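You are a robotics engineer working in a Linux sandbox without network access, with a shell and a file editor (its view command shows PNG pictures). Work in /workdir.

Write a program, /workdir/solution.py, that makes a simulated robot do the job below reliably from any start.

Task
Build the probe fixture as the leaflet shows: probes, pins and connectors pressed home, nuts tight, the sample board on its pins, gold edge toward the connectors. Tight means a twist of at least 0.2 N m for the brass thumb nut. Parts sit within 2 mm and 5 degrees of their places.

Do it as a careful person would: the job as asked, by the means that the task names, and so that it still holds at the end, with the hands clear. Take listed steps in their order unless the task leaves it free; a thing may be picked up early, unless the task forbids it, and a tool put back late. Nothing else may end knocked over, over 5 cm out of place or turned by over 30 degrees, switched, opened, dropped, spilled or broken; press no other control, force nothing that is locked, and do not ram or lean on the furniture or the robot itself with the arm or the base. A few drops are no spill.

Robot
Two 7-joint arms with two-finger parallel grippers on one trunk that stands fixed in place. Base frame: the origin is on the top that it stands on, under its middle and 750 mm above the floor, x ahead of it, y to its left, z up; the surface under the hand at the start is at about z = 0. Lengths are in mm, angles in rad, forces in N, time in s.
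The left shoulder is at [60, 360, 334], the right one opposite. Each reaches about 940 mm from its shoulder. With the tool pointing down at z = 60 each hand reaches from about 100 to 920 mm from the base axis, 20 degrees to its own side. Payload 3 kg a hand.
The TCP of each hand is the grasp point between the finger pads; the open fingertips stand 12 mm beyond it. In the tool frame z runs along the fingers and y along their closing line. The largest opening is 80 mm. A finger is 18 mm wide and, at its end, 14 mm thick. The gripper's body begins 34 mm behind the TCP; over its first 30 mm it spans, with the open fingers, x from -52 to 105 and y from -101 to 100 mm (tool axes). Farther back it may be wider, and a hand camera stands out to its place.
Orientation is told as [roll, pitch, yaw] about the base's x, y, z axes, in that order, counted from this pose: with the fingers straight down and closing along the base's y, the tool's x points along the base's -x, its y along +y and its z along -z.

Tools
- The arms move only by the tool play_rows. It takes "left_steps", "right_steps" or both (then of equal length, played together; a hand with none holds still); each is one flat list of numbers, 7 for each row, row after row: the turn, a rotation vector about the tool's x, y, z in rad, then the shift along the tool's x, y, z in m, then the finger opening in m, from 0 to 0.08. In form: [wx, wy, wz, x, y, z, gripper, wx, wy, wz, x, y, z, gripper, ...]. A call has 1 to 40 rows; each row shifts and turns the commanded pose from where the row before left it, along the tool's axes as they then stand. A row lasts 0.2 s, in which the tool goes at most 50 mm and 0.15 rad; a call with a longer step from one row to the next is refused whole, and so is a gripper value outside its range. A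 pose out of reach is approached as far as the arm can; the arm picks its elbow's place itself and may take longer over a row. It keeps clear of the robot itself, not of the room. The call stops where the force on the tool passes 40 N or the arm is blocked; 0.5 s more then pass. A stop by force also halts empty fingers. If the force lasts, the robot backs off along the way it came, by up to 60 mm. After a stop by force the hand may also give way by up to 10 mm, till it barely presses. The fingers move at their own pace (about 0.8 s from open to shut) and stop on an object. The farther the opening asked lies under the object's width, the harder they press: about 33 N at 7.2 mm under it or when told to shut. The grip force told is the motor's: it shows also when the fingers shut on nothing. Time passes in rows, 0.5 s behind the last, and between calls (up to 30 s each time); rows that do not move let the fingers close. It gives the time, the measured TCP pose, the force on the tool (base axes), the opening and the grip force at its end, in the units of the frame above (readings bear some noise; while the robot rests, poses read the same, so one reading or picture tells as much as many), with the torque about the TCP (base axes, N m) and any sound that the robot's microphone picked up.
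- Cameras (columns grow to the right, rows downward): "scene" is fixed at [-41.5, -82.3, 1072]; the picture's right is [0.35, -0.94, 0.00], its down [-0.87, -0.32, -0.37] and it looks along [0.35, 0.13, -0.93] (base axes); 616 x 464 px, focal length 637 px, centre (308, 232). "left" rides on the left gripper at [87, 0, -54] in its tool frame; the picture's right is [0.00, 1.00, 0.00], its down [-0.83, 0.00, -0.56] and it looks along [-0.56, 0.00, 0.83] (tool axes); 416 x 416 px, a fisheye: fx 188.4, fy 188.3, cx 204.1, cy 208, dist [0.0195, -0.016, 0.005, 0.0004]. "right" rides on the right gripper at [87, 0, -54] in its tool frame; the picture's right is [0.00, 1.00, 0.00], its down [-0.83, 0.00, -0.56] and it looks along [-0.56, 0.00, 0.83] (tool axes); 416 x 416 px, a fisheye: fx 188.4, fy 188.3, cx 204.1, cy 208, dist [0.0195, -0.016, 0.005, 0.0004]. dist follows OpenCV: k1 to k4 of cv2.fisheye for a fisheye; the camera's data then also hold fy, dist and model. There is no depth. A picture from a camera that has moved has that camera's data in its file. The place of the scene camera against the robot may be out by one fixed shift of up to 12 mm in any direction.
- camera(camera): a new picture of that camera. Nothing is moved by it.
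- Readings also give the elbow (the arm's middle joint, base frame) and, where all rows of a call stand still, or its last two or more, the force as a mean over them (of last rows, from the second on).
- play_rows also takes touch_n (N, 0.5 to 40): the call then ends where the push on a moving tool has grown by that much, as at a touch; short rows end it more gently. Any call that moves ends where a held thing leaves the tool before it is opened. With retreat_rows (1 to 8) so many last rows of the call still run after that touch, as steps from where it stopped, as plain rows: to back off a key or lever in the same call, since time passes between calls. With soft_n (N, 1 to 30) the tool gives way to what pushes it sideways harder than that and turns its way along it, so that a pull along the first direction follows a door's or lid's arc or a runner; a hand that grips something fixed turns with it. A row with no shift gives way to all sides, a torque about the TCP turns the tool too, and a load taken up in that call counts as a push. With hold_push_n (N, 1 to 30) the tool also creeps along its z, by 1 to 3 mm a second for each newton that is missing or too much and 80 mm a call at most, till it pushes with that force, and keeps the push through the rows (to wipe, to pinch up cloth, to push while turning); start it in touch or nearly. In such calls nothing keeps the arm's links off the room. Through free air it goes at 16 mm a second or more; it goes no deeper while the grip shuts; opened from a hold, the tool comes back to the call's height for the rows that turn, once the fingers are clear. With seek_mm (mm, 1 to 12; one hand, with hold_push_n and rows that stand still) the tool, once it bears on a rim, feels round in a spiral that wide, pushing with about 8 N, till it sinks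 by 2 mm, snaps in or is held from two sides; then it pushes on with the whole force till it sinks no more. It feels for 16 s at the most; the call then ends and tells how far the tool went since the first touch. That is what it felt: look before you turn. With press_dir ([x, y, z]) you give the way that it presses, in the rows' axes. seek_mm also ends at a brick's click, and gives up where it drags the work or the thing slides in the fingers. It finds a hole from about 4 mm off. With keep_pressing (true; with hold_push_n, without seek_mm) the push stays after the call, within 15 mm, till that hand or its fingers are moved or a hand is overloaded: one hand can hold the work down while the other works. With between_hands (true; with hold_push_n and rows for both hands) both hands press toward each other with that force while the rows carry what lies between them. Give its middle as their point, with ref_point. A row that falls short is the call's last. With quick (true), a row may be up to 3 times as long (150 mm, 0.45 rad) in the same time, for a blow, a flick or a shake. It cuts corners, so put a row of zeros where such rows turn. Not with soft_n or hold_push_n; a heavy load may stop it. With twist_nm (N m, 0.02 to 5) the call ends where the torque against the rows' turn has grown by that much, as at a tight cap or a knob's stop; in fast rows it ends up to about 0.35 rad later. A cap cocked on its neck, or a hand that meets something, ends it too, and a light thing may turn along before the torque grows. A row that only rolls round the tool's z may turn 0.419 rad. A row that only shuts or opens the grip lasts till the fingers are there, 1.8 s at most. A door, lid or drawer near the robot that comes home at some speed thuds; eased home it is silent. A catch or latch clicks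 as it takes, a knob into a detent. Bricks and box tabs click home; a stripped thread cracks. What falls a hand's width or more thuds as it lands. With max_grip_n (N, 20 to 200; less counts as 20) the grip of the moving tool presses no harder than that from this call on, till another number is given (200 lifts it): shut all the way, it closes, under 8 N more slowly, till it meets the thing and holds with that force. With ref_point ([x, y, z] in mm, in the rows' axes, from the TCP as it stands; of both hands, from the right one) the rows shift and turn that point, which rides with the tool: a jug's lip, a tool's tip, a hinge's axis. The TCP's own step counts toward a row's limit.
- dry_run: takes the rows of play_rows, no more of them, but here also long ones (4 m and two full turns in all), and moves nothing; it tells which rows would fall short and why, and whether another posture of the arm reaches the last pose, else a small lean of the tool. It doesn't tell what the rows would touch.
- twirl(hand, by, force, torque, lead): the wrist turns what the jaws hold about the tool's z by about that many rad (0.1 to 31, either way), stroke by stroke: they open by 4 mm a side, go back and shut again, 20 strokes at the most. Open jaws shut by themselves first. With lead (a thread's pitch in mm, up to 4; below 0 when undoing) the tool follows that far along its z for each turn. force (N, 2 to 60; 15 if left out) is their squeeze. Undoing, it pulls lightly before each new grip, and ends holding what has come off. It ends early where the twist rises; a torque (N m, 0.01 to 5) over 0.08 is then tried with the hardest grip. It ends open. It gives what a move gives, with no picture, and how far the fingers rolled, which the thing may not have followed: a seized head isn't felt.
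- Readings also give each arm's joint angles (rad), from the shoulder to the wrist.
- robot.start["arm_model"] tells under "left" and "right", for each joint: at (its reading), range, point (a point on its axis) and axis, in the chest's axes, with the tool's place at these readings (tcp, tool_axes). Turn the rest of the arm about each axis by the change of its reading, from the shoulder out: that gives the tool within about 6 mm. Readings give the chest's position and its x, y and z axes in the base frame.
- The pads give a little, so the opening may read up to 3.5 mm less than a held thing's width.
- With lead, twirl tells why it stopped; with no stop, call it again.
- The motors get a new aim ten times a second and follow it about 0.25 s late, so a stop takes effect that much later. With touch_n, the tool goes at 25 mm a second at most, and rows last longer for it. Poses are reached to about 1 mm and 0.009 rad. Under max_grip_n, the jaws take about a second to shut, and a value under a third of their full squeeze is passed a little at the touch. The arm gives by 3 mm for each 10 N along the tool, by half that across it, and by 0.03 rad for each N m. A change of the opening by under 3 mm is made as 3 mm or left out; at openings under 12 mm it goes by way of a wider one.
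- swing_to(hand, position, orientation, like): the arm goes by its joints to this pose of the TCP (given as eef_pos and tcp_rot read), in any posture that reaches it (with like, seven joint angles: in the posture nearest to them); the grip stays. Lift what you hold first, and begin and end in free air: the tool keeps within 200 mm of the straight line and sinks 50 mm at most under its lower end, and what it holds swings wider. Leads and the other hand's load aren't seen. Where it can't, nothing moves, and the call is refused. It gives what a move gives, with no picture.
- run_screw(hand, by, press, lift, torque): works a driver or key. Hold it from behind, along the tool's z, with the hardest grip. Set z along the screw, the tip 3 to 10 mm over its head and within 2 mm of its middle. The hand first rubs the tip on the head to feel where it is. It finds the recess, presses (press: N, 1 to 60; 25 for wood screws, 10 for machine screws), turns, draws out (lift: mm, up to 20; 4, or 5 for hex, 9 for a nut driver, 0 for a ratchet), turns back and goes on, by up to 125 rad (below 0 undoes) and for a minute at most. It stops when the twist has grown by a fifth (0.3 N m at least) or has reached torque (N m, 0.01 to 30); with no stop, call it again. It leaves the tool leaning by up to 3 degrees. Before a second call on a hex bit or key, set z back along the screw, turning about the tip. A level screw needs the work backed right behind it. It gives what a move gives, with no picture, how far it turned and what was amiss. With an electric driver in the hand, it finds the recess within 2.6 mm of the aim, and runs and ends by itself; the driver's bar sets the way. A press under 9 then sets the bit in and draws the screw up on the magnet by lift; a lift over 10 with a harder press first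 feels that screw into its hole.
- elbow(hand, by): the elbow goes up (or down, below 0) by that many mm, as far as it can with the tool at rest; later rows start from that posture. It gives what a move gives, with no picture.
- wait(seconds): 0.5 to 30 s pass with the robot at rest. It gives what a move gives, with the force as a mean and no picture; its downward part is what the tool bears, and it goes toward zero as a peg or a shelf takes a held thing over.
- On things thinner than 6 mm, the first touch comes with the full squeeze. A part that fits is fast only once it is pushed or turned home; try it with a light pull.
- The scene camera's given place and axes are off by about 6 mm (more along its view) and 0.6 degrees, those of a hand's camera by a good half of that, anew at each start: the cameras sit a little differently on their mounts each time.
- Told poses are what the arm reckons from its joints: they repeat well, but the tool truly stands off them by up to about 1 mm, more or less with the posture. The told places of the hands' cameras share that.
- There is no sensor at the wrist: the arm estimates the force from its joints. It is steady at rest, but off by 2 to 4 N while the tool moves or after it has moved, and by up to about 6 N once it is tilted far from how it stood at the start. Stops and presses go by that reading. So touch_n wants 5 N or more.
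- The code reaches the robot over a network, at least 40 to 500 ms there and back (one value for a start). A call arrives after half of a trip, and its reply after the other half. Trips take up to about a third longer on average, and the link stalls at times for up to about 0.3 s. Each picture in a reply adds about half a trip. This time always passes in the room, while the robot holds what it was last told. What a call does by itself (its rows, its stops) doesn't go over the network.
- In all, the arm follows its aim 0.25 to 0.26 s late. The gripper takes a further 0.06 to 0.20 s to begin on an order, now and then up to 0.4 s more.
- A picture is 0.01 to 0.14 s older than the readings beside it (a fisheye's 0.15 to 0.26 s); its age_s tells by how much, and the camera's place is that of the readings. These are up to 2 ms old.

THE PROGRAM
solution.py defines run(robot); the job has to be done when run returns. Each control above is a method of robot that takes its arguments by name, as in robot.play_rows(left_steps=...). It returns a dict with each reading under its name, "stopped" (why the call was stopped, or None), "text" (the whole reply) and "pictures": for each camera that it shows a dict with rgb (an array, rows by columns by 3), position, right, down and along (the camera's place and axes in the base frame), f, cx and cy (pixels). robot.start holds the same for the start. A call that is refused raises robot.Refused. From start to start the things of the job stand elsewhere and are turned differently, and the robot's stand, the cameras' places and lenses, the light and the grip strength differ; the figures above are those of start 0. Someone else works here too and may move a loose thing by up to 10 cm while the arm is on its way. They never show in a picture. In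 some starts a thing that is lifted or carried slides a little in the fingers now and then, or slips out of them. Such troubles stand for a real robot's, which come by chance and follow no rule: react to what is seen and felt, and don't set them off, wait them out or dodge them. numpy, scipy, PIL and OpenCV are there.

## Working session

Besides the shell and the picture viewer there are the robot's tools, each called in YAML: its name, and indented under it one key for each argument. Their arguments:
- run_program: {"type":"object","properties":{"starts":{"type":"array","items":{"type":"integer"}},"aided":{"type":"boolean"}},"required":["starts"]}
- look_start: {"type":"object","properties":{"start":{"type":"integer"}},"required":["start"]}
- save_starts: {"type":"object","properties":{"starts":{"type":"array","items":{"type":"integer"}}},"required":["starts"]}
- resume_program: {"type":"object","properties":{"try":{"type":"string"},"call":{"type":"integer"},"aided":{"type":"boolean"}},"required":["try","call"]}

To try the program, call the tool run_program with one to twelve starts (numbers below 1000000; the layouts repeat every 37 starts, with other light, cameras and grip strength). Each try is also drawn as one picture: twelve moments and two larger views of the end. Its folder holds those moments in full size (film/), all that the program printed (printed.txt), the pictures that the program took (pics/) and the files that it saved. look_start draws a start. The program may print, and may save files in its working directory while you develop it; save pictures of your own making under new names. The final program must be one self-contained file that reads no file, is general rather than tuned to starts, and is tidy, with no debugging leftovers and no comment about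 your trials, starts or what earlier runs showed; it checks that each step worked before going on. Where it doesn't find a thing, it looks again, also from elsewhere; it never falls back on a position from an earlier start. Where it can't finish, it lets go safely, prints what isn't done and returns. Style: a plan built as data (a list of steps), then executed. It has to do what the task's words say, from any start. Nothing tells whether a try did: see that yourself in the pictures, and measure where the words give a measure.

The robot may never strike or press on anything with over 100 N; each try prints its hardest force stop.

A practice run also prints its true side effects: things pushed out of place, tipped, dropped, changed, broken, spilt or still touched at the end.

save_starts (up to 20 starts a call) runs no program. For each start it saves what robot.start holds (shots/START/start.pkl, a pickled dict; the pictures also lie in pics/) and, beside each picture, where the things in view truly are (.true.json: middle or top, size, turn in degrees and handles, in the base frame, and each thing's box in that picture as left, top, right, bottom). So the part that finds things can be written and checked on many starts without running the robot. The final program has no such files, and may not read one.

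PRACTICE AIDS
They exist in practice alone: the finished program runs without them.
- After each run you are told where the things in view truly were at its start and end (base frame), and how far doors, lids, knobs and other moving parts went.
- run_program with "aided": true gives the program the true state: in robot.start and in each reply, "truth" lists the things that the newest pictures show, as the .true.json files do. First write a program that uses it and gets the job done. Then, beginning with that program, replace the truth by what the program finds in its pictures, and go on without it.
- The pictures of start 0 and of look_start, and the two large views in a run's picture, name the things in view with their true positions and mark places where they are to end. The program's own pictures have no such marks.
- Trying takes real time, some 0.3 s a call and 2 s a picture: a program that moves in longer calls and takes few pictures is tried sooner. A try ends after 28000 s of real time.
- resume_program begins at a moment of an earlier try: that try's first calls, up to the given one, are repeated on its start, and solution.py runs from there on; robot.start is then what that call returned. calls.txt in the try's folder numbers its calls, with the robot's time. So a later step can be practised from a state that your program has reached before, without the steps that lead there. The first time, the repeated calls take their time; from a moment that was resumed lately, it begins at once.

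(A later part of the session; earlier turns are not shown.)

```bash
cd /workdir/w/src; cat 10_head.py 20_shape.py 30_models.py
```

```text
"""Builds the probe fixture with two arms and their hand cameras.

Lengths are in mm and angles in rad. Things are modelled as a few rods and blocks, whose
edges and colours are matched to the pictures. PLAN, at the end, lists the steps of the job.
"""
from collections import namedtuple
from copy import copy
from dataclasses import dataclass, replace
from functools import lru_cache
from itertools import product

import cv2
import numpy as np
from scipy.spatial.transform import Rotation

# ---------------------------------------------------------------- geometry

X, Y, Z = np.eye(3)


def turn(vector):
    return Rotation.from_rotvec(vector).as_matrix()


def turn_of(matrix):
    return Rotation.from_matrix(matrix).as_rotvec()


def length(vector):
    return np.linalg.norm(vector, axis=-1)


def unit(vector):
    return vector / (length(vector)[..., None] + 1e-9)


def beyond(vector, leeway):
    """The part of a vector that exceeds the leeway."""
    return unit(vector) * max(0, length(vector) - leeway)


def wrap(angle, period=2 * np.pi):
    return (angle + period / 2) % period - period / 2


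def spread(low, high, step):
    """The middles of equal pieces of low..high, none longer than step."""
    count = max(1, int(np.ceil((high - low) / step)))
    return low + (np.arange(count) + 0.5) * (high - low) / count


class Pose:
    """A rigid placement: axes R (as columns) and origin p."""

    def __init__(self, R=np.eye(3), p=(0, 0, 0)):
        self.R, self.p = np.array(R, float), np.array(p, float)

    def __call__(self, points):
        return np.asarray(points) @ self.R.T + self.p

    def __matmul__(self, other):
        return Pose(self.R @ other.R, self(other.p))

    def __add__(self, shift):
        return Pose(self.R, self.p + shift)

    def inverse(self):
        return Pose(self.R.T, -self.R.T @ self.p)

    def turned(self, vector, pivot):
        R = turn(vector)
        return Pose(R @ self.R, R @ (self.p - pivot) + pivot)

    @property
    def yaw(self):
        return np.arctan2(self.R[1, 0], self.R[0, 0])


def tool_axes(yaw, pitch=0.0, roll=0.0):
    return Rotation.from_euler("xyz", [roll, pitch, yaw]).as_matrix() @ np.diag([-1.0, 1, -1])


def tilt_of(direction):
    """The turn that takes the vertical to a direction."""
    return unit(np.cross(Z, direction)) * np.arccos(np.clip(direction[2], -1, 1))


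def angle_between(one, other):
    return np.arccos(np.clip(((one.R * other.R).sum() - 1) / 2, -1, 1))


def around(point, reach):
    """A square area: least and most x, then y."""
    return point[0] - reach, point[0] + reach, point[1] - reach, point[1] + reach


# ---------------------------------------------------------------- shapes

Solid = namedtuple("Solid", "middle half round colour")


def rod(radius, low, high, colour=None, x=0, y=0):
    return Solid((x, y, (low + high) / 2), (radius, radius, (high - low) / 2), True, colour)


def block(long, wide, low, high, colour=None, x=0, y=0):
    return Solid((x, y, (low + high) / 2), (long / 2, wide / 2, (high - low) / 2), False, colour)


def hole(radius, level, x=0, y=0):
    return rod(radius, level, level, None, x, y)


def edges_of(solid, step):
    """Rows of: place (3), direction (3), the two faces' normals (3, 3), radius, angle from the eye."""
    middle, half, none = np.array(solid.middle, float), np.array(solid.half, float), np.zeros(3)
    if solid.round:
        for side, angle in product((-1, 1) if half[2] else (1 if middle[2] else -1,), spread(0, 2 * np.pi, min(1.0, step / half[0]))):
            yield [*(middle + side * half[2] * Z), *none, *(side * Z), *none, half[0], angle]
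        for side, level in product((-1, 1) if half[2] else (), spread(-half[2], half[2], step)):
            yield [*(middle + level * Z), *Z, *Z, *-Z, half[0], side * np.pi / 2]
        return
    for (i, j, k), a, b in product(((0, 1, 2), (1, 2, 0), (2, 0, 1)), (-1, 1), (-1, 1)):
        along, first, second = np.eye(3)[i], a * np.eye(3)[j], b * np.eye(3)[k]
        for t in spread(-half[i], half[i], step * max(1, half[i] / 30)) if half[i] > 2 else ():
            yield [*(middle + t * along + (first + second) * half), *along, *first, *second, 0, 0]


def points_in(solid, step, reach=1.0):
    """A grid of points through the solid, out to the given share of its size."""
    lines = [np.linspace(-h, h, int(np.ceil(2 * h / step)) + 1) for h in np.array(solid.half) * reach]
    grid = np.array(list(product(*lines)))
    if solid.round:
        grid[:, :2] *= np.minimum(1, solid.half[0] * reach / (length(grid[:, :2]) + 1e-9))[:, None]
    return grid + solid.middle


class Shape:
    """Rods along z and blocks, in a thing's own frame. The first solid is its main body."""

    def __init__(self, *solids, step=3.0, middle=None):
        self.solids = solids
        self.bulk = [s for s in solids if s.half[2] > 0]
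        self.middles = np.array([s.middle for s in self.bulk], float)
        self.halves = np.array([s.half for s in self.bulk], float)
        self.round = np.array([s.round for s in self.bulk])
        self.middle = np.array(middle or solids[0].middle, float)
        self.radius = (length(self.middles - self.middle) + length(self.halves)).max()
        self.edges = np.array([row for s in solids for row in edges_of(s, step)], np.float32)
        alike = np.hstack([self.edges[:, 3:13], (self.edges[:, 13] * self.edges[:, 5])[:, None]])
        self.groups = np.concatenate([[0], np.cumsum(np.diff(alike, axis=0).any(1))])
        cloud = np.vstack([points_in(s, max(5, step / 3)) for s in self.bulk])
        self.cloud = cloud[self.gap(cloud) > -0.5]
        self.core = points_in(solids[0], max(4, max(solids[0].half) / 3), 0.6)
        spots = [(p, s.colour) for s in self.bulk if s.colour
                 for p in points_in(s, max(6, max(s.half) / 3), 0.7 if max(s.half) > 10 else 0.55)]
        self.spots = np.array([p for p, _ in spots], np.float32).reshape(-1, 3)
        self.tints = np.array([colour for _, colour in spots])

    def outline(self, eye, stride=1):
        """Edge points, their directions and which face the eye, for eyes (n, 3) in the own frame."""
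        place, direction, first, second = (self.edges[::stride, i:i + 3] for i in (0, 3, 6, 9))
        radius, angle = self.edges[::stride, 12:13], self.edges[::stride, 13]
        sight = eye[:, None] - place
        bearing = np.arctan2(sight[..., 1], sight[..., 0]) + angle
        cos, sin = np.cos(bearing), np.sin(bearing)
        outward, onward = np.stack([cos, sin, 0 * cos], -1), np.stack([-sin, cos, 0 * cos], -1)
        rim = ~direction.any(1)
        facing = ((sight * first).sum(-1) > 0) | ((sight * second).sum(-1) > 0) | (rim & (np.cos(angle) > 0))
        return place + radius * outward, direction + rim[:, None] * onward, facing

    def entries(self, eye, points, grow=0.0):
        """For each point and solid: at what share of the way from the eye the solid is entered."""
        start, way = eye - self.middles, (points - eye)[:, None] + 1e-7
        half = self.halves + grow
        ends = np.stack([(-half - start) / way, (half - start) / way])
        enter, leave = ends.min(0).max(-1), ends.max(0).min(-1)
        a, b = (way[..., :2] ** 2).sum(-1), (way * start)[..., :2].sum(-1)
        square = b * b - a * ((start[:, :2] ** 2).sum(-1) - half[:, 0] ** 2)
        root = np.sqrt(np.abs(square)) * np.sign(square)
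        enter = np.where(self.round, np.maximum(enter, (-b - root) / a), enter)
        leave = np.where(self.round, np.minimum(leave, (-b + root) / a), leave)
        return np.where((enter < leave) & (enter > 0), enter, np.inf)

    def tints_seen(self, eye):
        """For each coloured spot: the colour that the eye meets on the way to it, and where."""
        entries = self.entries(eye, self.spots)
        fronts = eye + np.minimum(entries.min(1), 1)[:, None] * (self.spots - eye)
        return np.array([solid.colour or "" for solid in self.bulk])[entries.argmin(1)], fronts

    def from_above(self, axes):
        """A copy without the edges and spots that mostly lie hidden when it rests with these axes."""
        eyes = self.middle + np.array([[110 * np.cos(a), 110 * np.sin(a), 200] for a in np.arange(12) * np.pi / 6]) @ axes
        points, _, facing = self.outline(eyes)
        shown = np.array([(self.entries(eye, row, -0.4) >= 1).all(1) for eye, row in zip(eyes, points)])
        spots = np.mean([self.tints_seen(eye)[0] == self.tints for eye in eyes], 0) > 0.45
        seen = copy(self)
        seen.edges = self.edges[(shown & facing).sum(0) > 0.6 * facing.sum(0)]
        seen.spots, seen.tints = self.spots[spots], self.tints[spots]
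        return seen

    def lowest(self, pose):
        return (self.middles @ pose.R[2] - self.halves @ np.abs(pose.R[2])).min() + pose.p[2]

    def gap(self, points):
        """The distance of each point from the shape; below zero inside it."""
        offset = np.abs(np.asarray(points)[:, None] - self.middles)
        over = offset - self.halves
        over[:, self.round, 0] = length(offset[:, self.round, :2]) - self.halves[self.round, 0]
        over[:, self.round, 1] = -np.inf
        return (length(np.maximum(over, 0)) + np.minimum(over.max(-1), 0)).min(1)


# ---------------------------------------------------------------- the things

# Colours against the gripper's white: log(R/G), log(B/G), leeway in both, least and most brightness.
COLOURS = {
    "red": (0.88, -0.07, 0.5, 0.3, 0.2, 2), "blue": (-0.37, 0.48, 0.3, 0.22, 0.2, 2),
    "green": (-0.65, -0.42, 0.45, 0.27, 0.2, 2), "brass": (0.18, -0.6, 0.17, 0.3, 0.2, 2),
    "yellow": (0.12, -0.42, 0.14, 0.2, 0.4, 2), "cyan": (-0.19, 0.03, 0.1, 0.06, 0.55, 2),
    "white": (0.03, -0.06, 0.09, 0.08, 0.65, 2), "grey": (-0.02, 0.0, 0.11, 0.12, 0.3, 0.95),
    "steel": (-0.1, 0.02, 0.24, 0.15, 0.12, 2), "black": (0, 0, 0.4, 0.4, 0.01, 0.47),
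    "paper": (0.03, -0.04, 0.11, 0.09, 0.4, 2), "cloth": (0.15, -0.85, 0.15, 0.25, 0.3, 2),
}
FAINT_EDGE = 0.025

BASE_TOP, SOCKET_TOP, STUD_TOP = 35, 46, 79
SOCKETS = {"red": [(-28, 3), (28, 3), (28, 37)], "blue": [(0, 3), (-28, 37), (0, 37)]}
BUSHINGS = [(-56, 20), (56, 20)]
STUDS = [(-86, -18), (86, 58), (86, -18), (-86, 58)]

BASE = Shape(
    block(227, 168, 0, BASE_TOP, "cyan"),
    *[solid for colour, places in SOCKETS.items() for x, y in places
      for solid in (rod(5, BASE_TOP, SOCKET_TOP, colour, x, y), hole(2, SOCKET_TOP, x, y))],
    *[solid for x, y in BUSHINGS for solid in (rod(7, BASE_TOP, SOCKET_TOP, None, x, y), hole(3.7, SOCKET_TOP, x, y))],
    *[rod(3.9, BASE_TOP, STUD_TOP, None, x, y) for x, y in STUDS],
    block(40, 10, BASE_TOP, SOCKET_TOP, "black", -45, -66), block(30, 10, BASE_TOP, SOCKET_TOP, "black", 45, -66), step=4)

PROBE_RACKS = list(product((-75, -25, 25), (-92, -46), [9]))
PIN_RACKS = [(75, -92, 9), (75, -46, 9)]
CONNECTOR_RACKS = {44: (-45, 92, 11), 34: (47, 92, 11)}
TRAY = Shape(
    block(200, 230, 0, 7, "grey"), *[rod(5.8, 7, 19, "black", x, y) for x, y, _ in PROBE_RACKS],
    *[rod(8, 7, 19, "black", x, y) for x, y, _ in PIN_RACKS], *[rod(3, 7, 19, None, x, 46) for x in (-75, -25, 25, 75)],
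    *[block(long + 1.4, 14.3, 7, 21, "black", x, y) for long, (x, y, _) in CONNECTOR_RACKS.items()], step=4)

PLATE = Shape(
    block(204, 104, 0, 5, "yellow"), *[block(42.6, 9, 5, 18, "black", y=side * 45) for side in (-1, 1)],
    *[hole(4.1, 5, x, y - 20) for x, y in STUDS], *[hole(6.3, 5, x, y - 20) for x, y in BUSHINGS],
    *[hole(2.3, 5, x, y - 20) for places in SOCKETS.values() for x, y in places], step=4)
BOARD = Shape(
    block(136, 55.6, 0, 2.2, "green"), block(26.4, 27.8, 2.2, 18.3, "black", y=4),
    block(102.6, 6.8, 1.8, 2.7, "yellow", y=-24.4), block(18.5, 12.6, 2.2, 11.5, "white", 34, 15),
    *[hole(2.5, 2.2, x, y - 20) for x, y in BUSHINGS], step=4)
LEAFLET = Shape(block(420, 305, -2, 0, "paper", y=152.5), step=3, middle=(0, 30, -1))
LEAFLET_STAND = Shape(block(420, 305, -140, 0, "paper", y=152.5), step=50)
PIN = Shape(rod(5.9, 10, 47, "steel"), rod(3.5, 0.5, 10), rod(2.2, 47, 55))
SPACER = Shape(rod(8.8, 0, 29, "white"), hole(4.1, 29), hole(4.1, 0))
NUT = Shape(rod(12.4, 4, 15.4, "brass"), rod(7.5, 0, 4, "brass"), hole(4.2, 15.4), hole(4.2, 0))


def probe(colour):
    return Shape(rod(5.4, 10, 24, colour), rod(1.5, 1.2, 10), rod(1.4, 24, 44))


def connector(long, colour):
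    return Shape(block(long - 0.4, 12.7, 8.5, 28, colour), block(long - 7.5, 6, 0, 8.5, "black"))


@lru_cache(None)
def hand(narrow, wide):
    """The gripper in its tool frame. Each finger fills its way between the two openings."""
    fingers = [block(20, thick + (wide - narrow) / 2, low, high, y=side * (thick + (wide + narrow) / 2) / 2)
               for thick, low, high in ((14, -8, 12), (21, -18, -8), (29, -34, -18)) for side in (-1, 1)]
    return Shape(*fingers, block(44, 204, -110, -34), block(27, 34, -80, -45, x=-38.5),
                 block(38, 34, -85, -49, x=91), rod(48, -260, -110), step=20)


MOUNT = Pose(Rotation.from_euler("zy", [np.pi / 2, -0.5968]).as_matrix(), (86.55, 0, -53.35))
PADS = Shape(*[block(17.8, 9, -6.3, 8.6, "black", y=side * 44.5) for side in (-1, 1)], step=2)

# A way to rest: its axes, the turn about the vertical after which it looks the same (0: any),
# how far it may lean and, where that is certain, the level of its foot.
Stance = namedtuple("Stance", "axes period lean level", defaults=(1.0, None))

# A way to be held: the tool's pose in the part's frame, the width between the pads, and how poor a hold it is
# (None: a makeshift, in which the part shifts as the fingers shut).
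Grip = namedtuple("Grip", "pose width cost")


def tipped(*degrees, axis=Y):
    return [Stance(turn(axis * np.radians(angle)), 2 * np.pi) for angle in degrees]


def grips(width, points, yaw=0.0, pitch=0.0, roll=0.0, backs=(0, 3.5), cost=0.0):
    """Grips at each of the points, best first: leaning or not, drawn back or not, the camera on either side."""
    leans = np.radians([0, 15, -15, 30, -30, 45, -45])
    for (rank, point), lean, back, way in product(enumerate(points), leans, backs, (0, np.pi)):
        R = tool_axes(yaw, pitch, roll) @ turn(lean * Y) @ turn(way * Z)
        yield Grip(Pose(R, point - back * R[:, 2]), width, cost + 0.7 * rank + 3 * abs(lean) + 0.25 * back)


def side_grips(width, *levels, yaw=0.0, cost=0.5):
    return grips(width, [level * Z for level in levels], yaw, np.pi / 2, backs=(0, 4, 7), cost=cost)


def spins(count):
    return [Pose(turn(2 * np.pi * i / count * Z)) for i in range(count)]


@dataclass(eq=False)
class Kind:
    """twins: the turns that leave it as it was; racks: its places on the tray; shown: the share of it that shows."""
    name: str
    shape: Shape
    count: int
    stances: list
    twins: list = ()
    grips: list = ()
    racks: list = ()
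    shown: float = 1.0

    def __post_init__(self):
        def fits(grip):
            fingers = hand(grip.width + 5, grip.width + 12)
            return (fingers.gap(grip.pose.inverse()(self.shape.cloud)).min() > 0.5
                    and self.shape.gap(grip.pose(fingers.cloud)).min() > 0.3)

        self.round = self.shape.solids[0].round
        self.grips = sorted(filter(fits, self.grips), key=lambda grip: grip.cost)


def probe_kind(colour):
    return Kind(f"{colour} probe", probe(colour), 3, tipped(90, 45, 135), spins(24),
                [*grips(11, [24.5 * Z], backs=(0, 2.5, 5)), *side_grips(11, 17, 6)], PROBE_RACKS)


def connector_kind(colour, long):
    along = [x * X for x in (0, long / 2 - 9, 9 - long / 2)]
    return Kind(f"{colour} connector", connector(long, colour), 1,
                [Stance(np.eye(3), np.pi, 0.2), *tipped(90, 45, axis=X), *tipped(90, 180, 45), *tipped(135, axis=X)], spins(2),
                [*grips(13, [25 * Z + x for x in along], backs=(0, 3, 6)), *grips(long, [25 * Z], np.pi / 2, cost=1),
                 *side_grips(long, 16, 11, yaw=np.pi / 2), *grips(13, [12 * Z + along[2]], pitch=np.pi / 2, cost=1),
                 *grips(13, [12 * Z], pitch=np.pi, cost=1), *grips(long, [12 * Z], np.pi / 2, np.pi, cost=1),
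                 *grips(28, [14 * Z + x for x in along], roll=np.pi / 2, backs=(4, 7), cost=1)],
                [CONNECTOR_RACKS[long]])


FLAT = Stance(np.eye(3), 2 * np.pi, 0, 0)
KINDS = {kind.name: kind for kind in (
    Kind("base", BASE, 1, [FLAT]),
    Kind("leaflet", LEAFLET, 1, [Stance(turn(-Z * np.pi / 2) @ turn(X * np.pi / 3), 1.2, 0, 4)], shown=0.8),
    Kind("plate", PLATE, 1, [Stance(np.eye(3), np.pi)], spins(2), [*grips(10, [(0, 45, 19)])]),
    Kind("board", BOARD, 1, [Stance(np.eye(3), 2 * np.pi)], spins(1),
         [*grips(28, [(0, 4, 15.5)], backs=(0, 3, 6)), *grips(27, [(0, -4, 15.5)], np.pi / 2, backs=(0, 3, 6), cost=1.5)]),
    Kind("tray", TRAY, 1, [FLAT], shown=0.45),
    probe_kind("red"), probe_kind("blue"),
    Kind("pin", PIN, 2, tipped(90, 45, 135), spins(24),
         [*grips(12, [36 * Z, 42 * Z]), *side_grips(12, 28, 16)], PIN_RACKS),
    Kind("nut", NUT, 4, [Stance(np.eye(3), 0, 0.3), *tipped(90, 40, 135, 180)], spins(24),
         [*grips(25, [15.5 * Z]), *side_grips(25, 10), *grips(25, [2.5 * Z], pitch=np.pi, cost=1)]),
    Kind("spacer", SPACER, 4, [Stance(np.eye(3), 0, 0.1), Stance(turn(Y * np.pi / 2), np.pi), *tipped(35)],
         spins(24) + [Pose(turn(np.pi * Y), 29 * Z) @ spin for spin in spins(24)],
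         [*grips(17, [27 * Z, 30 * Z]), *side_grips(17, 14.5, 6),
          *grips(29, [(x, 0, 14.5) for x in (0, 5, -5)], roll=np.pi / 2, backs=(4,), cost=1)], shown=0.7),
    connector_kind("green", 34), connector_kind("grey", 44),
)}
```

```bash
cd /workdir/w/src; cat 40_view.py 50_match.py
```

```text
# ---------------------------------------------------------------- pictures

def pick_up(image, pixels):
    """The image's values at fractional pixel places; zero outside it."""
    flat = np.float32(pixels).reshape(-1, 2)
    padded = np.vstack([flat, np.zeros((1024 - len(flat) % 1024, 2), np.float32)]).reshape(-1, 1024, 2)
    values = cv2.remap(image, padded, None, cv2.INTER_LINEAR)
    return values.reshape(-1, *image.shape[2:])[:len(flat)].reshape(pixels.shape[:-1] + image.shape[2:])


def blur(image, width):
    return cv2.GaussianBlur(image, (0, 0), width) if width else image


def eye_of(picture):
    axes = np.array([picture["right"], picture["down"], picture["along"]]).T
    return Pose(Rotation.from_matrix(axes).as_matrix(), picture["position"])


class View:
    """One picture of a hand's fisheye camera, with the place that it was taken from."""

    def __init__(self, picture, eye, white=(190, 190, 190)):
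        self.eye, self.rgb, self.white = eye, np.float32(picture["rgb"]), np.float32(white)
        self.focal = np.float32([picture["f"], picture["fy"]])
        self.centre = np.float32([picture["cx"], picture["cy"]])
        self.dist = [float(k) for k in picture["dist"]]
        height, width = self.rgb.shape[:2]
        self.pixels = np.float32(np.dstack(np.meshgrid(np.arange(width), np.arange(height))))
        self.clear = np.float32(length(self.pixels - self.centre) < 0.485 * width)
        self.maps, self.bare = {}, self

    def project(self, points):
        q = (np.float32(points) - np.float32(self.eye.p)) @ np.float32(self.eye.R)
        across = np.hypot(q[..., 0], q[..., 1]) + 1e-6
        angle = np.arctan2(across, q[..., 2])
        square, (k1, k2, k3, k4) = angle * angle, self.dist
        bent = angle * (1 + square * (k1 + square * (k2 + square * (k3 + square * k4))))
        return q[..., :2] * (bent / across)[..., None] * self.focal + self.centre

    def rays(self, pixels):
        flat = (pixels - self.centre) / self.focal
        angle = bent = length(flat)[..., None]
        for _ in range(3):
            angle = bent / (1 + sum(k * angle ** (2 * i + 2) for i, k in enumerate(self.dist)))
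        return np.concatenate([unit(flat) * np.sin(angle), np.cos(angle)], -1) @ self.eye.R.T

    def cover(self, shape, pose, grow=1.5):
        """Leaves out the part of the picture that this shape hides; the whole is kept as bare."""
        self.bare = copy(self)
        coarse = self.pixels[1::3, 1::3]
        inward = pose.inverse()
        far = inward(self.eye.p + 1000 * self.rays(coarse.reshape(-1, 2)))
        free = np.isinf(shape.entries(inward(self.eye.p), far, grow)).all(1).reshape(coarse.shape[:2])
        self.clear = self.clear * (cv2.resize(np.float32(free), self.clear.shape[::-1]) > 0.7)

    def sees(self, points):
        return pick_up(self.clear, self.project(points)) > 0.99

    def lines(self, width):
        """The direction of the local edge, as a doubled angle; of length one on a clear edge."""
        if "lines" not in self.maps:
            log = np.log(self.rgb + 10)
            gx, gy = (cv2.Scharr(log, -1, *d, scale=1 / 32) for d in ((1, 0), (0, 1)))
            xx, yy, xy = (gx * gx).mean(-1), (gy * gy).mean(-1), (gx * gy).mean(-1)
            self.maps["lines"] = np.dstack([xx - yy, 2 * xy]) / (xx + yy + FAINT_EDGE ** 2)[..., None]
        if ("lines", width) not in self.maps:
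            self.maps["lines", width] = blur(self.maps["lines"], width)
        return self.maps["lines", width]

    def busy(self, width):
        """How rich in edges each pixel's surroundings are."""
        if ("busy", width) not in self.maps:
            self.maps["busy", width] = blur(length(self.lines(1.0)), width)
        return self.maps["busy", width]

    def colour(self, name, width=0):
        """How well each pixel has the named colour, from zero to one."""
        if name not in self.maps:
            red, blue, red_leeway, blue_leeway, least, most = COLOURS[name]
            log = np.log((self.rgb + 10) / (self.white + 10))
            off = (((log[..., 0] - log[..., 1] - red) / red_leeway) ** 2
                   + ((log[..., 2] - log[..., 1] - blue) / blue_leeway) ** 2)
            light = np.exp(log.max(-1))
            self.maps[name] = 1 / (1 + off ** 3 + (least / light) ** 10 + (light / most) ** 10)
        if (name, width) not in self.maps:
            self.maps[name, width] = blur(self.maps[name], width)
        return self.maps[name, width]


@dataclass(eq=False)
class Thing:
    shape: Shape
    pose: Pose
    kind: Kind = None
    stance: Stance = None
    score: float = 1.0
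    seat: Pose = None

    @property
    def middle(self):
        return self.pose(self.shape.middle)

    def gap(self, points):
        return self.shape.gap(self.pose.inverse()(points))


def unhidden(view, points, things):
    """Which points the view shows, with these things in the way."""
    seen = view.sees(points)
    ways = unit(points - view.eye.p)
    for thing in things:
        near = seen & (length(np.cross(ways, thing.middle - view.eye.p)) < thing.shape.radius)
        if near.any():
            inward = thing.pose.inverse()
            seen[near] = (thing.shape.entries(inward(view.eye.p), inward(points[near]), -0.4) >= 1).all(1)
    return seen


def trace(view, shape, pose, others=()):
    """The visible edge points of a placed shape, their pixels, the normals there and their edges' numbers."""
    points, directions, facing = shape.outline(pose.inverse()(view.eye.p)[None])
    points, directions = pose(points[facing]), directions[facing] @ pose.R.T
    pixels = view.project(points)
    along = view.project(points + directions) - pixels
    scale = view.focal[0] / length(points - view.eye.p)
    keep = unhidden(view, points, [Thing(shape, pose), *others]) & (length(along) > 0.25 * scale)
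    return points[keep], pixels[keep], unit(along[keep])[:, ::-1] * [-1, 1], shape.groups[facing[0]][keep]


def edge_offsets(view, pixels, normals, window):
    """How far along each normal the picture's edge lies, and how clear it is there."""
    places = np.arange(-int(5 * window) - 2, int(5 * window) + 3) / 2
    profile = pick_up(view.rgb, pixels[:, None] + places[:, None] * normals[:, None])
    change = profile[:, 2:] - profile[:, :-2]
    slope = length(change)
    clearness = np.tanh(slope / (length(profile[:, 1:-1]) + 20) / (2 * FAINT_EDGE))
    left, middle, right = slope[:, :-2], slope[:, 1:-1], slope[:, 2:]
    merit = ((middle >= left) & (middle > right)) * (clearness * slope ** 0.3)[:, 1:-1]
    best = np.argmax(merit * np.exp(-0.5 * (places[2:-2] / window) ** 2), 1)
    at = np.arange(len(best)), best
    nudge = 0.25 * (right - left)[at] / (2 * middle - left - right + 1e-6)[at]
    offsets = places[2:-2][best] + np.clip(nudge, -0.5, 0.5)
    lines = pick_up(view.lines(0), pixels + offsets[:, None] * normals)
    return offsets, np.clip(agreement(lines, normals), 0, 1) * (merit[at] > 0)


def agreement(lines, normals):
    nx, ny = normals[..., 0], normals[..., 1]
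    return lines[..., 0] * (nx * nx - ny * ny) + lines[..., 1] * 2 * nx * ny


def fit(shape, pose, views, doubt, others=(), axes=np.eye(3), pivot=None):
    """Moves a pose till the shape's edges lie on those of the views.

    doubt tells how far it may be off: three turns about the pivot and three shifts, in the given axes.
    """
    pivot = pose(shape.middle) if pivot is None else pivot
    doubt, moved = np.array(doubt, float), np.zeros(6)
    for window in (2.5, 1.8, 1.2, 0.9, 0.9):
        normal, target = np.eye(6), -moved
        for view in views:
            points, pixels, normals, _ = trace(view, shape, pose, others)
            if len(points) < 4:
                continue
            offsets, clearness = edge_offsets(view, pixels, normals, window)
            pull = ((view.project(points[:, None] + np.eye(3) / 2) - pixels[:, None]) * normals[:, None]).sum(-1) * 2
            slopes = np.hstack([np.cross(points - pivot, pull) @ axes, pull @ axes]) * doubt
            weights = clearness / (1 + (offsets / (0.6 * window)) ** 2) / window ** 2
            normal = normal + slopes.T @ (slopes * weights[:, None])
            target = target + slopes.T @ (offsets * weights)
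        step = np.linalg.solve(normal, target)
        moved += step
        vector, shift = (step * doubt).reshape(2, 3) @ axes.T
        pose, pivot = pose.turned(vector, pivot) + shift, pivot + shift
    return pose


def weighted(views, middles):
    """Each view with the numbers of the places that it is among the nearest to, and its weight for them."""
    ranges = np.array([length(middles - view.eye.p) for view in views])
    for view, row in zip(views, ranges):
        near = np.flatnonzero(row < 400)
        row[near] *= np.where(view.sees(middles[near]), 1, 3)
    for view, weight in zip(views, (ranges.min(0) / ranges) ** 2):
        near = np.flatnonzero(weight > 0.4)
        for start in range(0, len(near), 2000):
            yield view, near[start:start + 2000], weight[near[start:start + 2000]]


def colour_share(shape, R, middles, views, width, count=20):
    """For many poses at once: how much of the shape's colours the views show there."""
    shares = 1.0
    for name in dict.fromkeys(shape.tints):
        spots = shape.spots[shape.tints == name] - np.float32(shape.middle)
        spots = spots[np.linspace(0, len(spots) - 1, min(len(spots), count)).astype(int)]
        sums = np.zeros((2, len(R)))
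        for view, at, weight in weighted(views, middles):
            pixels = view.project(spots @ np.float32(R[at]).transpose(0, 2, 1) + middles[at, None])
            seen = pick_up(view.clear, pixels)
            sums[:, at] += weight * np.array([pick_up(view.colour(name, width), pixels) * seen, 0.8 * seen + 0.2]).sum(2)
        shares = shares * (sums[0] / sums[1] + (0 if name == shape.solids[0].colour else 0.7))
    return shares


def edge_share(shape, R, middles, views, width, count):
    """For many poses at once: how well about so many points of the shape's edges match the views."""
    sums = np.zeros((2, len(R)))
    for view, at, weight in weighted(views, middles):
        axes = np.float32(R[at]).transpose(0, 2, 1)
        origin = np.float32(middles[at] - R[at] @ shape.middle)[:, None]
        eyes = ((np.float32(view.eye.p) - origin) @ np.float32(R[at]))[:, 0]
        points, directions, facing = shape.outline(eyes, 1 + len(shape.edges) // count)
        pixels = view.project(points @ axes + origin)
        along = unit(view.project((points + directions) @ axes + origin) - pixels)
        seen = facing * pick_up(view.clear, pixels)
        agreed = -agreement(pick_up(view.lines(width), pixels), along)
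        sums[:, at] += weight * np.array([agreed * seen, 0.8 * seen + 0.2 * facing]).sum(2)
    return sums[0] / (sums[1] + 1e-6) + 0.1


def match(thing, views, others=()):
    """How well a placed thing explains the views, from zero to one. A missing edge or colour weighs heavily."""
    shape, pose = thing.shape, thing.pose
    edges, colours, most = np.zeros((2, shape.groups[-1] + 1)), {}, 0
    for view in views:
        weight = (100 / length(view.eye.p - thing.middle)) ** 2
        _, pixels, normals, groups = trace(view, shape, pose, others)
        offsets, clearness = edge_offsets(view, pixels, normals, 1.0)
        np.add.at(edges[0], groups, weight * clearness * np.exp(-0.7 * offsets ** 2))
        np.add.at(edges[1], groups, weight)
        most = max(most, len(groups) / len(shape.edges))
        tints, fronts = shape.tints_seen(pose.inverse()(view.eye.p))
        spots, seen = pose(shape.spots), unhidden(view, pose(fronts), others)
        for name in set(tints[seen]) - {""}:
            shown = pick_up(view.colour(name), view.project(spots[seen & (tints == name)]))
            colours[name] = colours.get(name, 0) + weight * np.array([shown.sum(), len(shown)])
    if not colours or not edges.any():
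        return 0.0
    shares = [(np.sqrt(got * total).sum() / total.sum()) ** 2 for got, total in (edges, np.transpose(list(colours.values())))]
    return np.prod(shares) * min(1, most / 0.15) / thing.kind.shown


def calibrate(pictures):
    """From pictures of an open hand: its camera's place in the tool frame, and the gripper's colour."""
    view = View({**pictures[0], "rgb": np.median([picture["rgb"] for picture in pictures], 0)}, MOUNT)
    shifts = np.array(list(product(np.arange(-10, 10.1, 1.0), repeat=3)))
    tried = PADS, np.tile(np.eye(3), (len(shifts), 1, 1)), PADS.middle + shifts, [view], 1.0
    rough = Pose(p=shifts[np.argmax(edge_share(*tried, 100) * colour_share(*tried))])
    pads = fit(PADS, rough, [view], [0.004] * 3 + [3] * 3, pivot=MOUNT.p)
    return pads.inverse() @ MOUNT, pick_up(blur(view.rgb, 5), view.project(np.array([22, 0, -52])))


# ---------------------------------------------------------------- finding things

SURE, LIKELY = 0.41, 0.28


def nearest(views, point, count=4):
    """The views that show a point best."""
    ranked = sorted((view for view in views if view.sees(point)), key=lambda view: length(view.eye.p - point))
    return [view for view in ranked[:count] if length(view.eye.p - point) < 2.4 * length(ranked[0].eye.p - point)]


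def best_apart(scores, points, apart, count):
    """The numbers of the best scores whose points lie apart."""
    chosen, scores = [], scores.copy()
    while len(chosen) < count and len(scores) and scores.max() > 0:
        chosen.append(scores.argmax())
        scores[length(points - points[chosen[-1]]) < apart] = 0
    return chosen


def seen_from_all(views, points, image_of):
    """The mean, over the nearest views, of what a map made from each view shows at the points."""
    sums = np.zeros((2, len(points)))
    for view, at, weight in weighted(views, points):
        pixels = view.project(points[at])
        sums[:, at] += weight * pick_up(view.clear, pixels) * np.array([pick_up(image_of(view), pixels), 1 + 0 * at])
    return sums[0] / (sums[1] + 0.05)


def promising(shape, middles, views, others):
    """The free places where the views show the shape's main colour and some edges; lone patches first."""
    reach, tint = min(12, round(np.sort(shape.halves[0])[1] / 3, 1)), shape.solids[0].colour
    merit = seen_from_all(views, middles, lambda view: view.colour(tint, reach))
    merit *= np.tanh(8 * seen_from_all(views, middles, lambda view: view.busy(2.5 * reach)))
    middles, merit = middles[merit > 0.12], merit[merit > 0.12]
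    if shape.radius < 50 and len(middles):
        merit *= 1.1 - seen_from_all(views, middles, lambda view: view.colour(tint, 12))
    middles = middles[np.argsort(-merit)]
    for other in others:
        near = np.flatnonzero(length(middles - other.middle) < other.shape.radius + 4)
        middles = np.delete(middles, near[other.gap(middles[near]) < 2], 0)
    return middles[:8000 if tint in ("grey", "steel") else 1200]


def polish(shape, stance, R, middles, views, step):
    """Improves rough poses by trying many around each of them, in ever smaller steps."""
    free = np.array([stance.lean, stance.lean, stance.period > 0, 1, 1, 1.5 * (stance.level is None)])
    trials = np.random.default_rng(0).normal(size=(int(20 * free.sum()), 6)) * free
    trials[0] = 0
    for size in step * np.array([0.8, 0.55, 0.35, 0.2]):
        tried_R = turn(trials[:, :3] * size / shape.radius) @ R[:, None]
        tried_middles = middles[:, None] + trials[:, 3:] * size
        tried = shape, tried_R.reshape(-1, 3, 3), tried_middles.reshape(-1, 3), views, round(1 + size) / 2
        best = np.arange(len(R)), (edge_share(*tried, 130) * colour_share(*tried)).reshape(len(R), -1).argmax(1)
        R, middles = tried_R[best], tried_middles[best]
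    return [Pose(axes, middle - axes @ shape.middle) for axes, middle in zip(R, middles)]


def settle(thing, views, others, shift=3.0):
    """Fits a resting thing to the views, and scores it anew."""
    lean, rise = 0.1 * thing.stance.lean, shift if thing.stance.level is None else 0.7
    thing.pose = fit(thing.shape, thing.pose, views, [lean, lean, 0.2, shift, shift, rise], others)
    thing.score = match(thing, views, others)
    return thing


def straighten(thing):
    """Lays a thing that is nearly level quite level. A round one is turned so that its y axis is level."""
    pose, axis = thing.pose, thing.pose.R[:, 2]
    if thing.kind.round and abs(axis[2]) < 0.999:
        level = unit(np.cross(Z, axis))
        pose = Pose(np.array([np.cross(level, axis), level, axis]).T, pose.p)
    tilt = min((tilt_of(way) for way in (*pose.R.T, *-pose.R.T) if way[2] > 0.5), key=length)
    thing.pose = pose.turned(-tilt, thing.middle) if length(tilt) * thing.shape.radius < 1.6 else pose
    return thing


def search(kind, stance, count, views, area, levels, others):
    """Candidates for a kind of thing in one stance, in an area (least and most x, then y), at about these levels."""
    shape = kind.shape.from_above(stance.axes)
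    step = float(np.clip(shape.radius / 9, 2.5, 7))
    lift = -((kind.shape.cloud - shape.middle) @ stance.axes.T)[:, 2].min()
    heights = lift + np.array(levels if stance.level is None else [stance.level])
    middles = np.array(list(product(spread(*area[:2], step), spread(*area[2:], step), heights)))
    yaws = spread(-stance.period / 2, stance.period / 2, 1.8 * step / shape.radius)
    middles = promising(shape, middles, views, others)
    if not len(middles):
        return []
    R, middles = np.tile(turn(yaws[:, None] * Z) @ stance.axes, (len(middles), 1, 1)), np.repeat(middles, len(yaws), 0)
    width = round(step) / 2
    if len(R) > 5000:
        rough = (colour_share(shape, R, middles, views, width, 8) if shape.radius > 50
                 else edge_share(shape, R, middles, views, width, 24))
        kept = np.argsort(-rough)[:5000]
        R, middles = R[kept], middles[kept]
    scores = colour_share(shape, R, middles, views, width) * edge_share(shape, R, middles, views, width, 100)
    keys = np.hstack([middles * [1, 1, 0.3], R[:, :, 0] * shape.radius / 2, R[:, :, 2] * shape.radius / 2])
    best = best_apart(scores, keys, 3.5 * step, 2 * count + (2 if shape.radius > 50 else 12))
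    poses = polish(shape, stance, R[best], middles[best], views, step) if best else []
    if kind.round and 0 < stance.period and abs(stance.axes[2, 2]) < 0.1:
        poses += [pose.turned(np.pi * Z, pose(shape.middle)) for pose in poses[:2 * count]]
    things = [Thing(kind.shape, pose, kind, stance) for pose in poses]
    return [settle(thing, nearest(views, thing.middle), others) for thing in things]


def overlap(one, other):
    """Whether two things claim the same space."""
    if length(one.middle - other.middle) > one.shape.radius + other.shape.radius:
        return False
    return any((b.gap(a.pose(a.shape.core)) < 0).mean() > 0.2 for a, b in ((one, other), (other, one)))


def certain(thing, views):
    """Whether a thing matches well, and was seen from near enough for its size."""
    return thing.score >= SURE and any(length(view.eye.p - thing.middle) < 170 + 1.5 * thing.shape.radius for view in views)


def find(kind, count, views, area, levels, others, stances, plausible):
    """Plausible things of a kind, best first. Later stances are tried only while fewer than count are certain."""
    candidates, best = [], []
    for stance in stances:
        sure = [thing for thing in best if certain(thing, views)]
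        if len(sure) >= count:
            break
        candidates += filter(plausible, search(kind, stance, count - len(sure), views, area, levels, [*others, *sure]))
        best = []
        for thing in sorted(candidates, key=lambda thing: -thing.score):
            if thing.score >= LIKELY and len(best) < count + 2 and not any(overlap(thing, t) for t in [*best, *others]):
                best.append(thing)
    for view in views:
        view.maps.clear()
    return sorted(best, key=lambda thing: not certain(thing, views))


def find_bulky(views, area):
    """Points on what else stands on the table: dark bins, which are tall, and cloth."""
    xs, ys = spread(*area[:2], 8), spread(*area[2:], 8)
    grid = np.array(list(product(xs, ys, [40.0])))
    dark, cloth = (seen_from_all(views, grid, lambda view: view.colour(name)) for name in ("black", "cloth"))
    taken = cv2.morphologyEx(np.uint8(dark + cloth > 0.55).reshape(len(xs), -1), cv2.MORPH_OPEN, np.ones((6, 6)))
    count, labels = cv2.connectedComponents(taken)
    patches = [labels.ravel() == label for label in range(1, count)]
    return np.vstack([np.zeros((0, 3))] + [grid[patch] + rise * Z for patch in patches
                                           for rise in ((5, 40, 75) if dark[patch].mean() > 0.2 else (5,))])
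```

```bash
cd /workdir/w/src; cat 60_arm.py 70_plan.py
```

```text
# ---------------------------------------------------------------- the arms

CARRY = 160

# Outer points of the hand and the wrist, and how far each must stay from the other arm's column and from the mast.
BULGES = np.array([(0, 100, -70), (0, -100, -70), (105, 0, -70), (0, 0, -207)])
BULGE_ROOM = np.array([(122, 68), (122, 68), (122, 68), (194, 98)])


class Mishap(Exception):
    """Something went otherwise than planned; the step can be tried again."""


class Arm:
    """One arm: where it is and where it is told to be, what it holds, and its camera."""

    def __init__(self, robot, side):
        self.robot, self.side, self.sign = robot, side, 1 if side == "left" else -1
        self.shoulder = np.add(robot.start["arm_model"][side]["point"][0], robot.start["chest position"])
        self.rest = Pose(tool_axes(0), self.shoulder + [200, 380 * self.sign, 6])
        self.columns = np.array([self.shoulder[:2] * [1, -1] - [14, 0], [self.shoulder[0] - 100, 0]])
        self.read(robot.start)
        self.aim, self.opening = self.pose, 80
        self.mount, self.white = MOUNT, None
        self.held, self.grip = None, None
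        self.shunned = []

    def read(self, reply):
        roll, pitch, yaw = reply[f"{self.side}_tcp_rot"]
        self.pose = Pose(tool_axes(yaw, pitch, roll), reply[f"{self.side}_eef_pos"])
        self.gap, self.joints = reply[f"{self.side}_opening"], reply[f"{self.side}_joint angles"]

    @property
    def resting(self):
        return length(self.aim.p - self.rest.p) < 10

    def bearing(self, pose):
        """The tool's tilt, its yaw without the tilt, and how far that yaw is from the middle of the wrist's range."""
        tilt = tilt_of(-pose.R[:, 2])
        x, y, _ = pose.p - self.shoulder
        middle = np.arctan2(y, x) - self.sign * np.pi / 4
        twist = wrap(Pose(turn(-tilt) @ pose.R).yaw + np.pi - middle)
        return tilt, middle + twist, twist

    def strain(self, pose):
        """How hard it is to come down to a pose: near zero at ease, large at a limit of the joints."""
        tilt, _, twist = self.bearing(pose)
        down = pose.R[:, 2]
        wrists = pose.p + np.linspace(0, max(0, CARRY - pose.p[2]), 4)[:, None] * Z - 207 * down - self.shoulder
        spans = np.hypot(wrists @ down, length(np.cross(wrists, down)) - 88)
        room = length(pose(BULGES)[:, None, :2] - self.columns) - BULGE_ROOM
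        excess = [(215 - spans.min()) / 14, (spans.max() - 675) / 12, (abs(twist) - 2.1) / 0.2, (20 - room.min()) / 6]
        failed = sum(np.exp(-(length(pose.p - other.p) / 35) ** 2 - (angle_between(pose, other) / 0.45) ** 2)
                     for other in self.shunned)
        return np.exp(np.minimum(excess, 9)).sum() + 10 * failed + 0.1 * abs(twist)

    def route(self, target, height):
        """Poses that lead up, across and over the target, around the shoulder and within the wrist's range."""
        ends = []
        for pose in (self.aim, target):
            tilt, yaw, _ = self.bearing(pose)
            ends.append([*pose.p[:2] - self.shoulder[:2], max(pose.p[2], height), yaw, *tilt])
        ends = np.array(ends)
        change, nearest_end = ends[1] - ends[0], min(330, *length(ends[:, :2]))
        count = int(max(length(change[:3]) / 44, (abs(change[3]) + length(change[4:])) / 0.14)) + 2
        poses = []
        for x, y, z, yaw, *tilt in np.linspace(*ends, count):
            flat = np.array([x, y]) * max(1, nearest_end / np.hypot(x, y))
            poses.append(Pose(turn(tilt) @ tool_axes(yaw), [*flat + self.shoulder[:2], z]))
        return [poses[0], *poses, poses[-1]]

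    def rows(self, poses, step, swing):
        """Rows that lead through the poses, none longer than step and swing."""
        rows = []
        for start, end in zip([self.aim, *poses], poses):
            vector, shift = turn_of(start.R.T @ end.R), start.R.T @ (end.p - start.p)
            count = int(max(length(shift) / step, length(vector) / swing)) + 1
            rows += [[*vector / count, *turn(-vector * i / count) @ shift / count / 1000, self.opening / 1000]
                     for i in range(count)]
        return np.array(rows)

    def steps(self, rows):
        return {f"{self.side}_steps": rows.ravel().tolist()}

    def reaches(self, poses):
        rows = self.rows(poses[:-1][::1 + len(poses) // 12] + poses[-1:], 200, 1.5)
        return "fall short" not in self.robot.dry_run(**self.steps(rows))["text"]

    def play(self, poses, step=46, swing=0.145, **options):
        """Leads the tool through the poses. Tells whether one of the options stopped it, and what was heard."""
        rows = self.rows(poses, step, swing)
        for part in np.array_split(rows, (len(rows) + 39) // 40):
            reply = self.robot.play_rows(**self.steps(part), **options)
            self.read(reply)
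            short = "out of reach" in reply["text"]
            if reply["stopped"] or short:
                break
        if reply["stopped"] or short or "hold_push_n" in options:
            self.aim = self.pose
        else:
            end = poses[-1]
            self.aim = end.turned(beyond(turn_of(self.pose.R @ end.R.T), 0.012), end.p) + beyond(self.pose.p - end.p, 0.8)
        if self.held:
            self.held.pose = self.pose @ self.grip.pose.inverse()
            if self.gap < self.grip.width / 2:
                thing, self.held = self.held, None
                thing.score = 0
                raise Mishap(f"the {thing.kind.name} slipped out of the fingers")
        if short or (reply["stopped"] and not options):
            self.shunned.append(poses[-1])
            raise Mishap(f"the {self.side} arm {'fell short' if short else 'was stopped on its way'}")
        return bool(reply["stopped"]), reply["text"]

    def unwind(self, height):
        """Rises, and brings the elbow back over the line from the shoulder to the hand."""
        self.play([self.aim + max(0, height - self.aim.p[2]) * Z])
        _, yaw, twist = self.bearing(self.aim)
        like = np.array(self.joints) * [0, 1, 0, 1, 1, 1, 0]
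        like[[0, 6]] = self.sign * np.array([twist - yaw, twist]) - np.pi / 4
        angles = Rotation.from_matrix(self.aim.R @ tool_axes(0)).as_euler("xyz")
        try:
            self.read(self.robot.swing_to(hand=self.side, position=self.aim.p.tolist(), orientation=angles.tolist(), like=like.tolist()))
        except self.robot.Refused as refusal:
            print(f"The {self.side} arm keeps its posture: {refusal}")

    def go(self, target, **options):
        return self.play([target, target], **options)

    def open(self, opening):
        self.opening, self.held = min(80, opening), None
        self.play([self.aim])

    def shut(self):
        self.opening = 0
        self.play([self.aim])

    def press(self, force, **options):
        """Pushes straight down with this force. Tells what was heard."""
        return self.play([self.aim] * 8, hold_push_n=force, press_dir=(-self.aim.R[2]).tolist(), **options)[1]

    def shoot(self):
        return self.robot.camera(camera=self.side)["pictures"][self.side], self.pose, round(self.gap)

    def view(self, picture, pose, gap):
        view = View(picture, pose @ self.mount, self.white)
        view.cover(hand(gap, gap), pose, grow=0.5)
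        return view

    def look(self):
        return self.view(*self.shoot())


# ---------------------------------------------------------------- choosing grips

TOO_HARD = 25
FIXED = "base", "tray"

# One way to have a part in hand: the part's pose, and by how much the fingers open around it.
Hold = namedtuple("Hold", "cost arm grip pose play")


class Surroundings:
    """What stands near a place, as points, to tell how cramped the hand would be there."""

    def __init__(self, place, things, bulky):
        groups = [(thing.pose(thing.shape.cloud), 1.3 if thing.kind.name in FIXED else 2.0 if thing.seat else 3.0, thing)
                  for thing in things if length(thing.middle - place) < thing.shape.radius + 300] + [(bulky, 8.0, None)]
        groups = [(points[(length((points - place)[:, :2]) < 260) & (points[:, 2] > place[2] - 70)], *rest)
                  for points, *rest in groups]
        self.points = np.vstack([points for points, _, _ in groups])
        self.owners = np.repeat(np.arange(len(groups)), [len(points) for points, _, _ in groups])
        self.margins, self.things = np.array([group[1] for group in groups]), [group[2] for group in groups]

    def costs(self, shape, tool):
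        """For each neighbour, a cost that grows as the hand comes near it."""
        points = tool.inverse()(self.points)
        depth, across = points[:, 2], length(points[:, :2])
        near = (depth < 25) & (across < np.where(depth < -20, 135, 75))
        gaps = np.full(len(self.things), 100.0)
        np.minimum.at(gaps, self.owners[near], shape.gap(points[near]))
        costs = 4 * np.exp(-gaps / self.margins)
        costs[-1] = min(costs[-1], 10)
        return costs

    def cramp(self, shape, tool):
        return self.costs(shape, tool).sum() + np.exp(min(9, -shape.lowest(tool) / 0.7))


def tilt_cost(tool):
    return 3 * max(0, 1 + tool.R[2, 2]) ** 0.5 + (TOO_HARD if tool.R[2, 2] > -0.6 else 0)


def holds(arms, grip, poses, surroundings, plays):
    """For each arm that can, the cheapest way to have a part in this grip at one of the poses."""
    best = {}
    for pose in poses:
        tool = pose @ grip.pose
        if tilt_cost(tool) > TOO_HARD:
            continue
        costs = {arm: arm.strain(tool) + tilt_cost(tool) + 0.3 * arm.resting for arm in arms}
        for rank, play in enumerate(plays):
            hopeful = [arm for arm in arms if costs[arm] + rank < (best[arm].cost if arm in best else TOO_HARD)]
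            cramp = hopeful and surroundings.cramp(hand(grip.width, grip.width + play), tool)
            for arm in hopeful:
                if costs[arm] + rank + cramp < (best[arm].cost if arm in best else TOO_HARD):
                    best[arm] = Hold(costs[arm] + rank + cramp, arm, grip, pose, play)
    return list(best.values())


def snatch(arms, thing, surroundings):
    """The cheapest hold of any sort, straight or askew, by which a cramped part can at least be taken out."""
    cloud, (long, *_, high) = thing.pose(thing.shape.cloud), thing.shape.halves[0]
    line = long * X if long > high else high * Z

    def hold(values):
        along, across, back, yaw, pitch, roll = values
        R = turn(yaw * Z) @ tool_axes(0, pitch, roll)
        tool = Pose(R, thing.pose(thing.shape.middle + np.sin(along) * line) + R @ [7 * np.sin(across), 0, -2 - 5.5 * np.sin(back)])
        x, y, z = tool.inverse()(cloud).T
        between = y[(abs(x) < 11) & (z < 14)]
        tool, width = tool + R[:, 1] * (between.min() + between.max()) / 2, round(np.ptp(between)) + 1
        closing = abs(R[:, 1] @ thing.pose.R)
        skew = np.arccos(min(1, max(length(closing[:2]), closing[2]) if thing.kind.round else closing.max()))
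        cost = (20 * skew ** 2 + np.sin(along) ** 2 + np.sin(across) ** 2 + np.sin(back) + 1 + tilt_cost(tool)
                + surroundings.cramp(hand(width - 4, width + 3), tool) + TOO_HARD * (width > 70))
        grip = Grip(thing.pose.inverse() @ tool, width, None)
        return min((Hold(cost + arm.strain(tool), arm, grip, thing.pose, 4) for arm in arms), key=lambda one: one.cost), values

    random = np.random.default_rng(0)
    tried = [hold(random.normal(size=6) * [2, 2, 2, 9, 0.35, 0.15]) for _ in range(600)]
    for size in (0.4, 0.25, 0.15, 0.1, 0.05):
        tried = sorted(tried, key=lambda trial: trial[0].cost)[:12]
        tried += [hold(values + size * random.normal(size=6) * [2, 2, 2, 1, 0.6, 0.4]) for _, values in tried * 15]
    return min((one for one, _ in tried), key=lambda one: one.cost)


def meeting(giver, given, taker, taken, twins):
    """Where two arms can hold one part in these grips: the cost, the giver's pose, and the part's twin for the taker."""
    best = TOO_HARD, None, None
    giving, taking = hand(given.width, given.width + 7), hand(taken.width, taken.width + 10)
    for twin in twins:
        other = given.pose.inverse() @ twin @ taken.pose
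        if giving.gap(other(taking.cloud[:400])).min() < 0.5 or giving.gap(other(taking.cloud[400:])).min() < 3:
            continue
        toward = unit(Z - other.R[:, 2]) * -giver.sign
        side = unit(np.cross(toward, X if abs(toward[0]) < 0.9 else Y))
        for swing, roll in product((0, 0.5, -0.5), np.arange(12) * np.pi / 6):
            R = turn(swing * Z) @ turn(roll * Y) @ np.array([side, toward, np.cross(side, toward)])
            tool = Pose(R, (350, 0, 260))
            cost = sum(arm.strain(pose) + 2 * (1 + pose.R[2, 2]) ** 2 for arm, pose in ((giver, tool), (taker, tool @ other)))
            best = min(best, (cost + abs(swing), tool, twin), key=lambda choice: choice[0])
    return best


# How a part gets to its seat: straight, through the other hand (with place and tool), or by way of a free spot.
Way = namedtuple("Way", "cost thing pick place tool twin", defaults=(None, None, None))


def best_way(arms, thing, seat, at_thing, at_seat, bound):
    """The cheapest way to bring a thing to the seat, if one costs less than the bound."""
    kind, best, picks, places = thing.kind, Way(bound, None, None), [], []
    here, there = ([pose @ twin for twin in kind.twins] for pose in (thing.pose, seat))
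    for grip in kind.grips:
        if grip.cost + 1 > best.cost:
            break
        taken, put = holds(arms, grip, here, at_thing, (13, 7)), holds(arms, grip, there, at_seat, (7,))
        picks, places = picks + taken, places + put
        for pick, place in product(taken, put):
            if pick.arm is place.arm and grip.cost + pick.cost + place.cost < best.cost:
                best = Way(grip.cost + pick.cost + place.cost, thing, pick, place)
    pairs = [(4 + pick.cost + pick.grip.cost + place.cost + place.grip.cost, pick, place)
             for pick, place in product(picks, places) if pick.arm is not place.arm and kind.shape.radius < 50]
    for cost, pick, place in sorted(pairs, key=lambda pair: pair[0])[:1500]:
        if cost + 1 > best.cost:
            break
        extra, tool, twin = meeting(pick.arm, pick.grip, place.arm, place.grip, kind.twins[::3] if kind.round else kind.twins)
        if tool and cost + extra < best.cost:
            best = Way(cost + extra, thing, pick, place, tool, twin)
    for pick in picks:
        if 15 + pick.cost + pick.grip.cost < best.cost:
            best = Way(15 + pick.cost + pick.grip.cost, thing, pick)
    if best.cost > 20 and kind.shape.radius < 50:
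        pick = snatch(arms, thing, at_thing)
        best = min(best, Way(17 + pick.cost, thing, pick), key=lambda way: way.cost)
    return best
```

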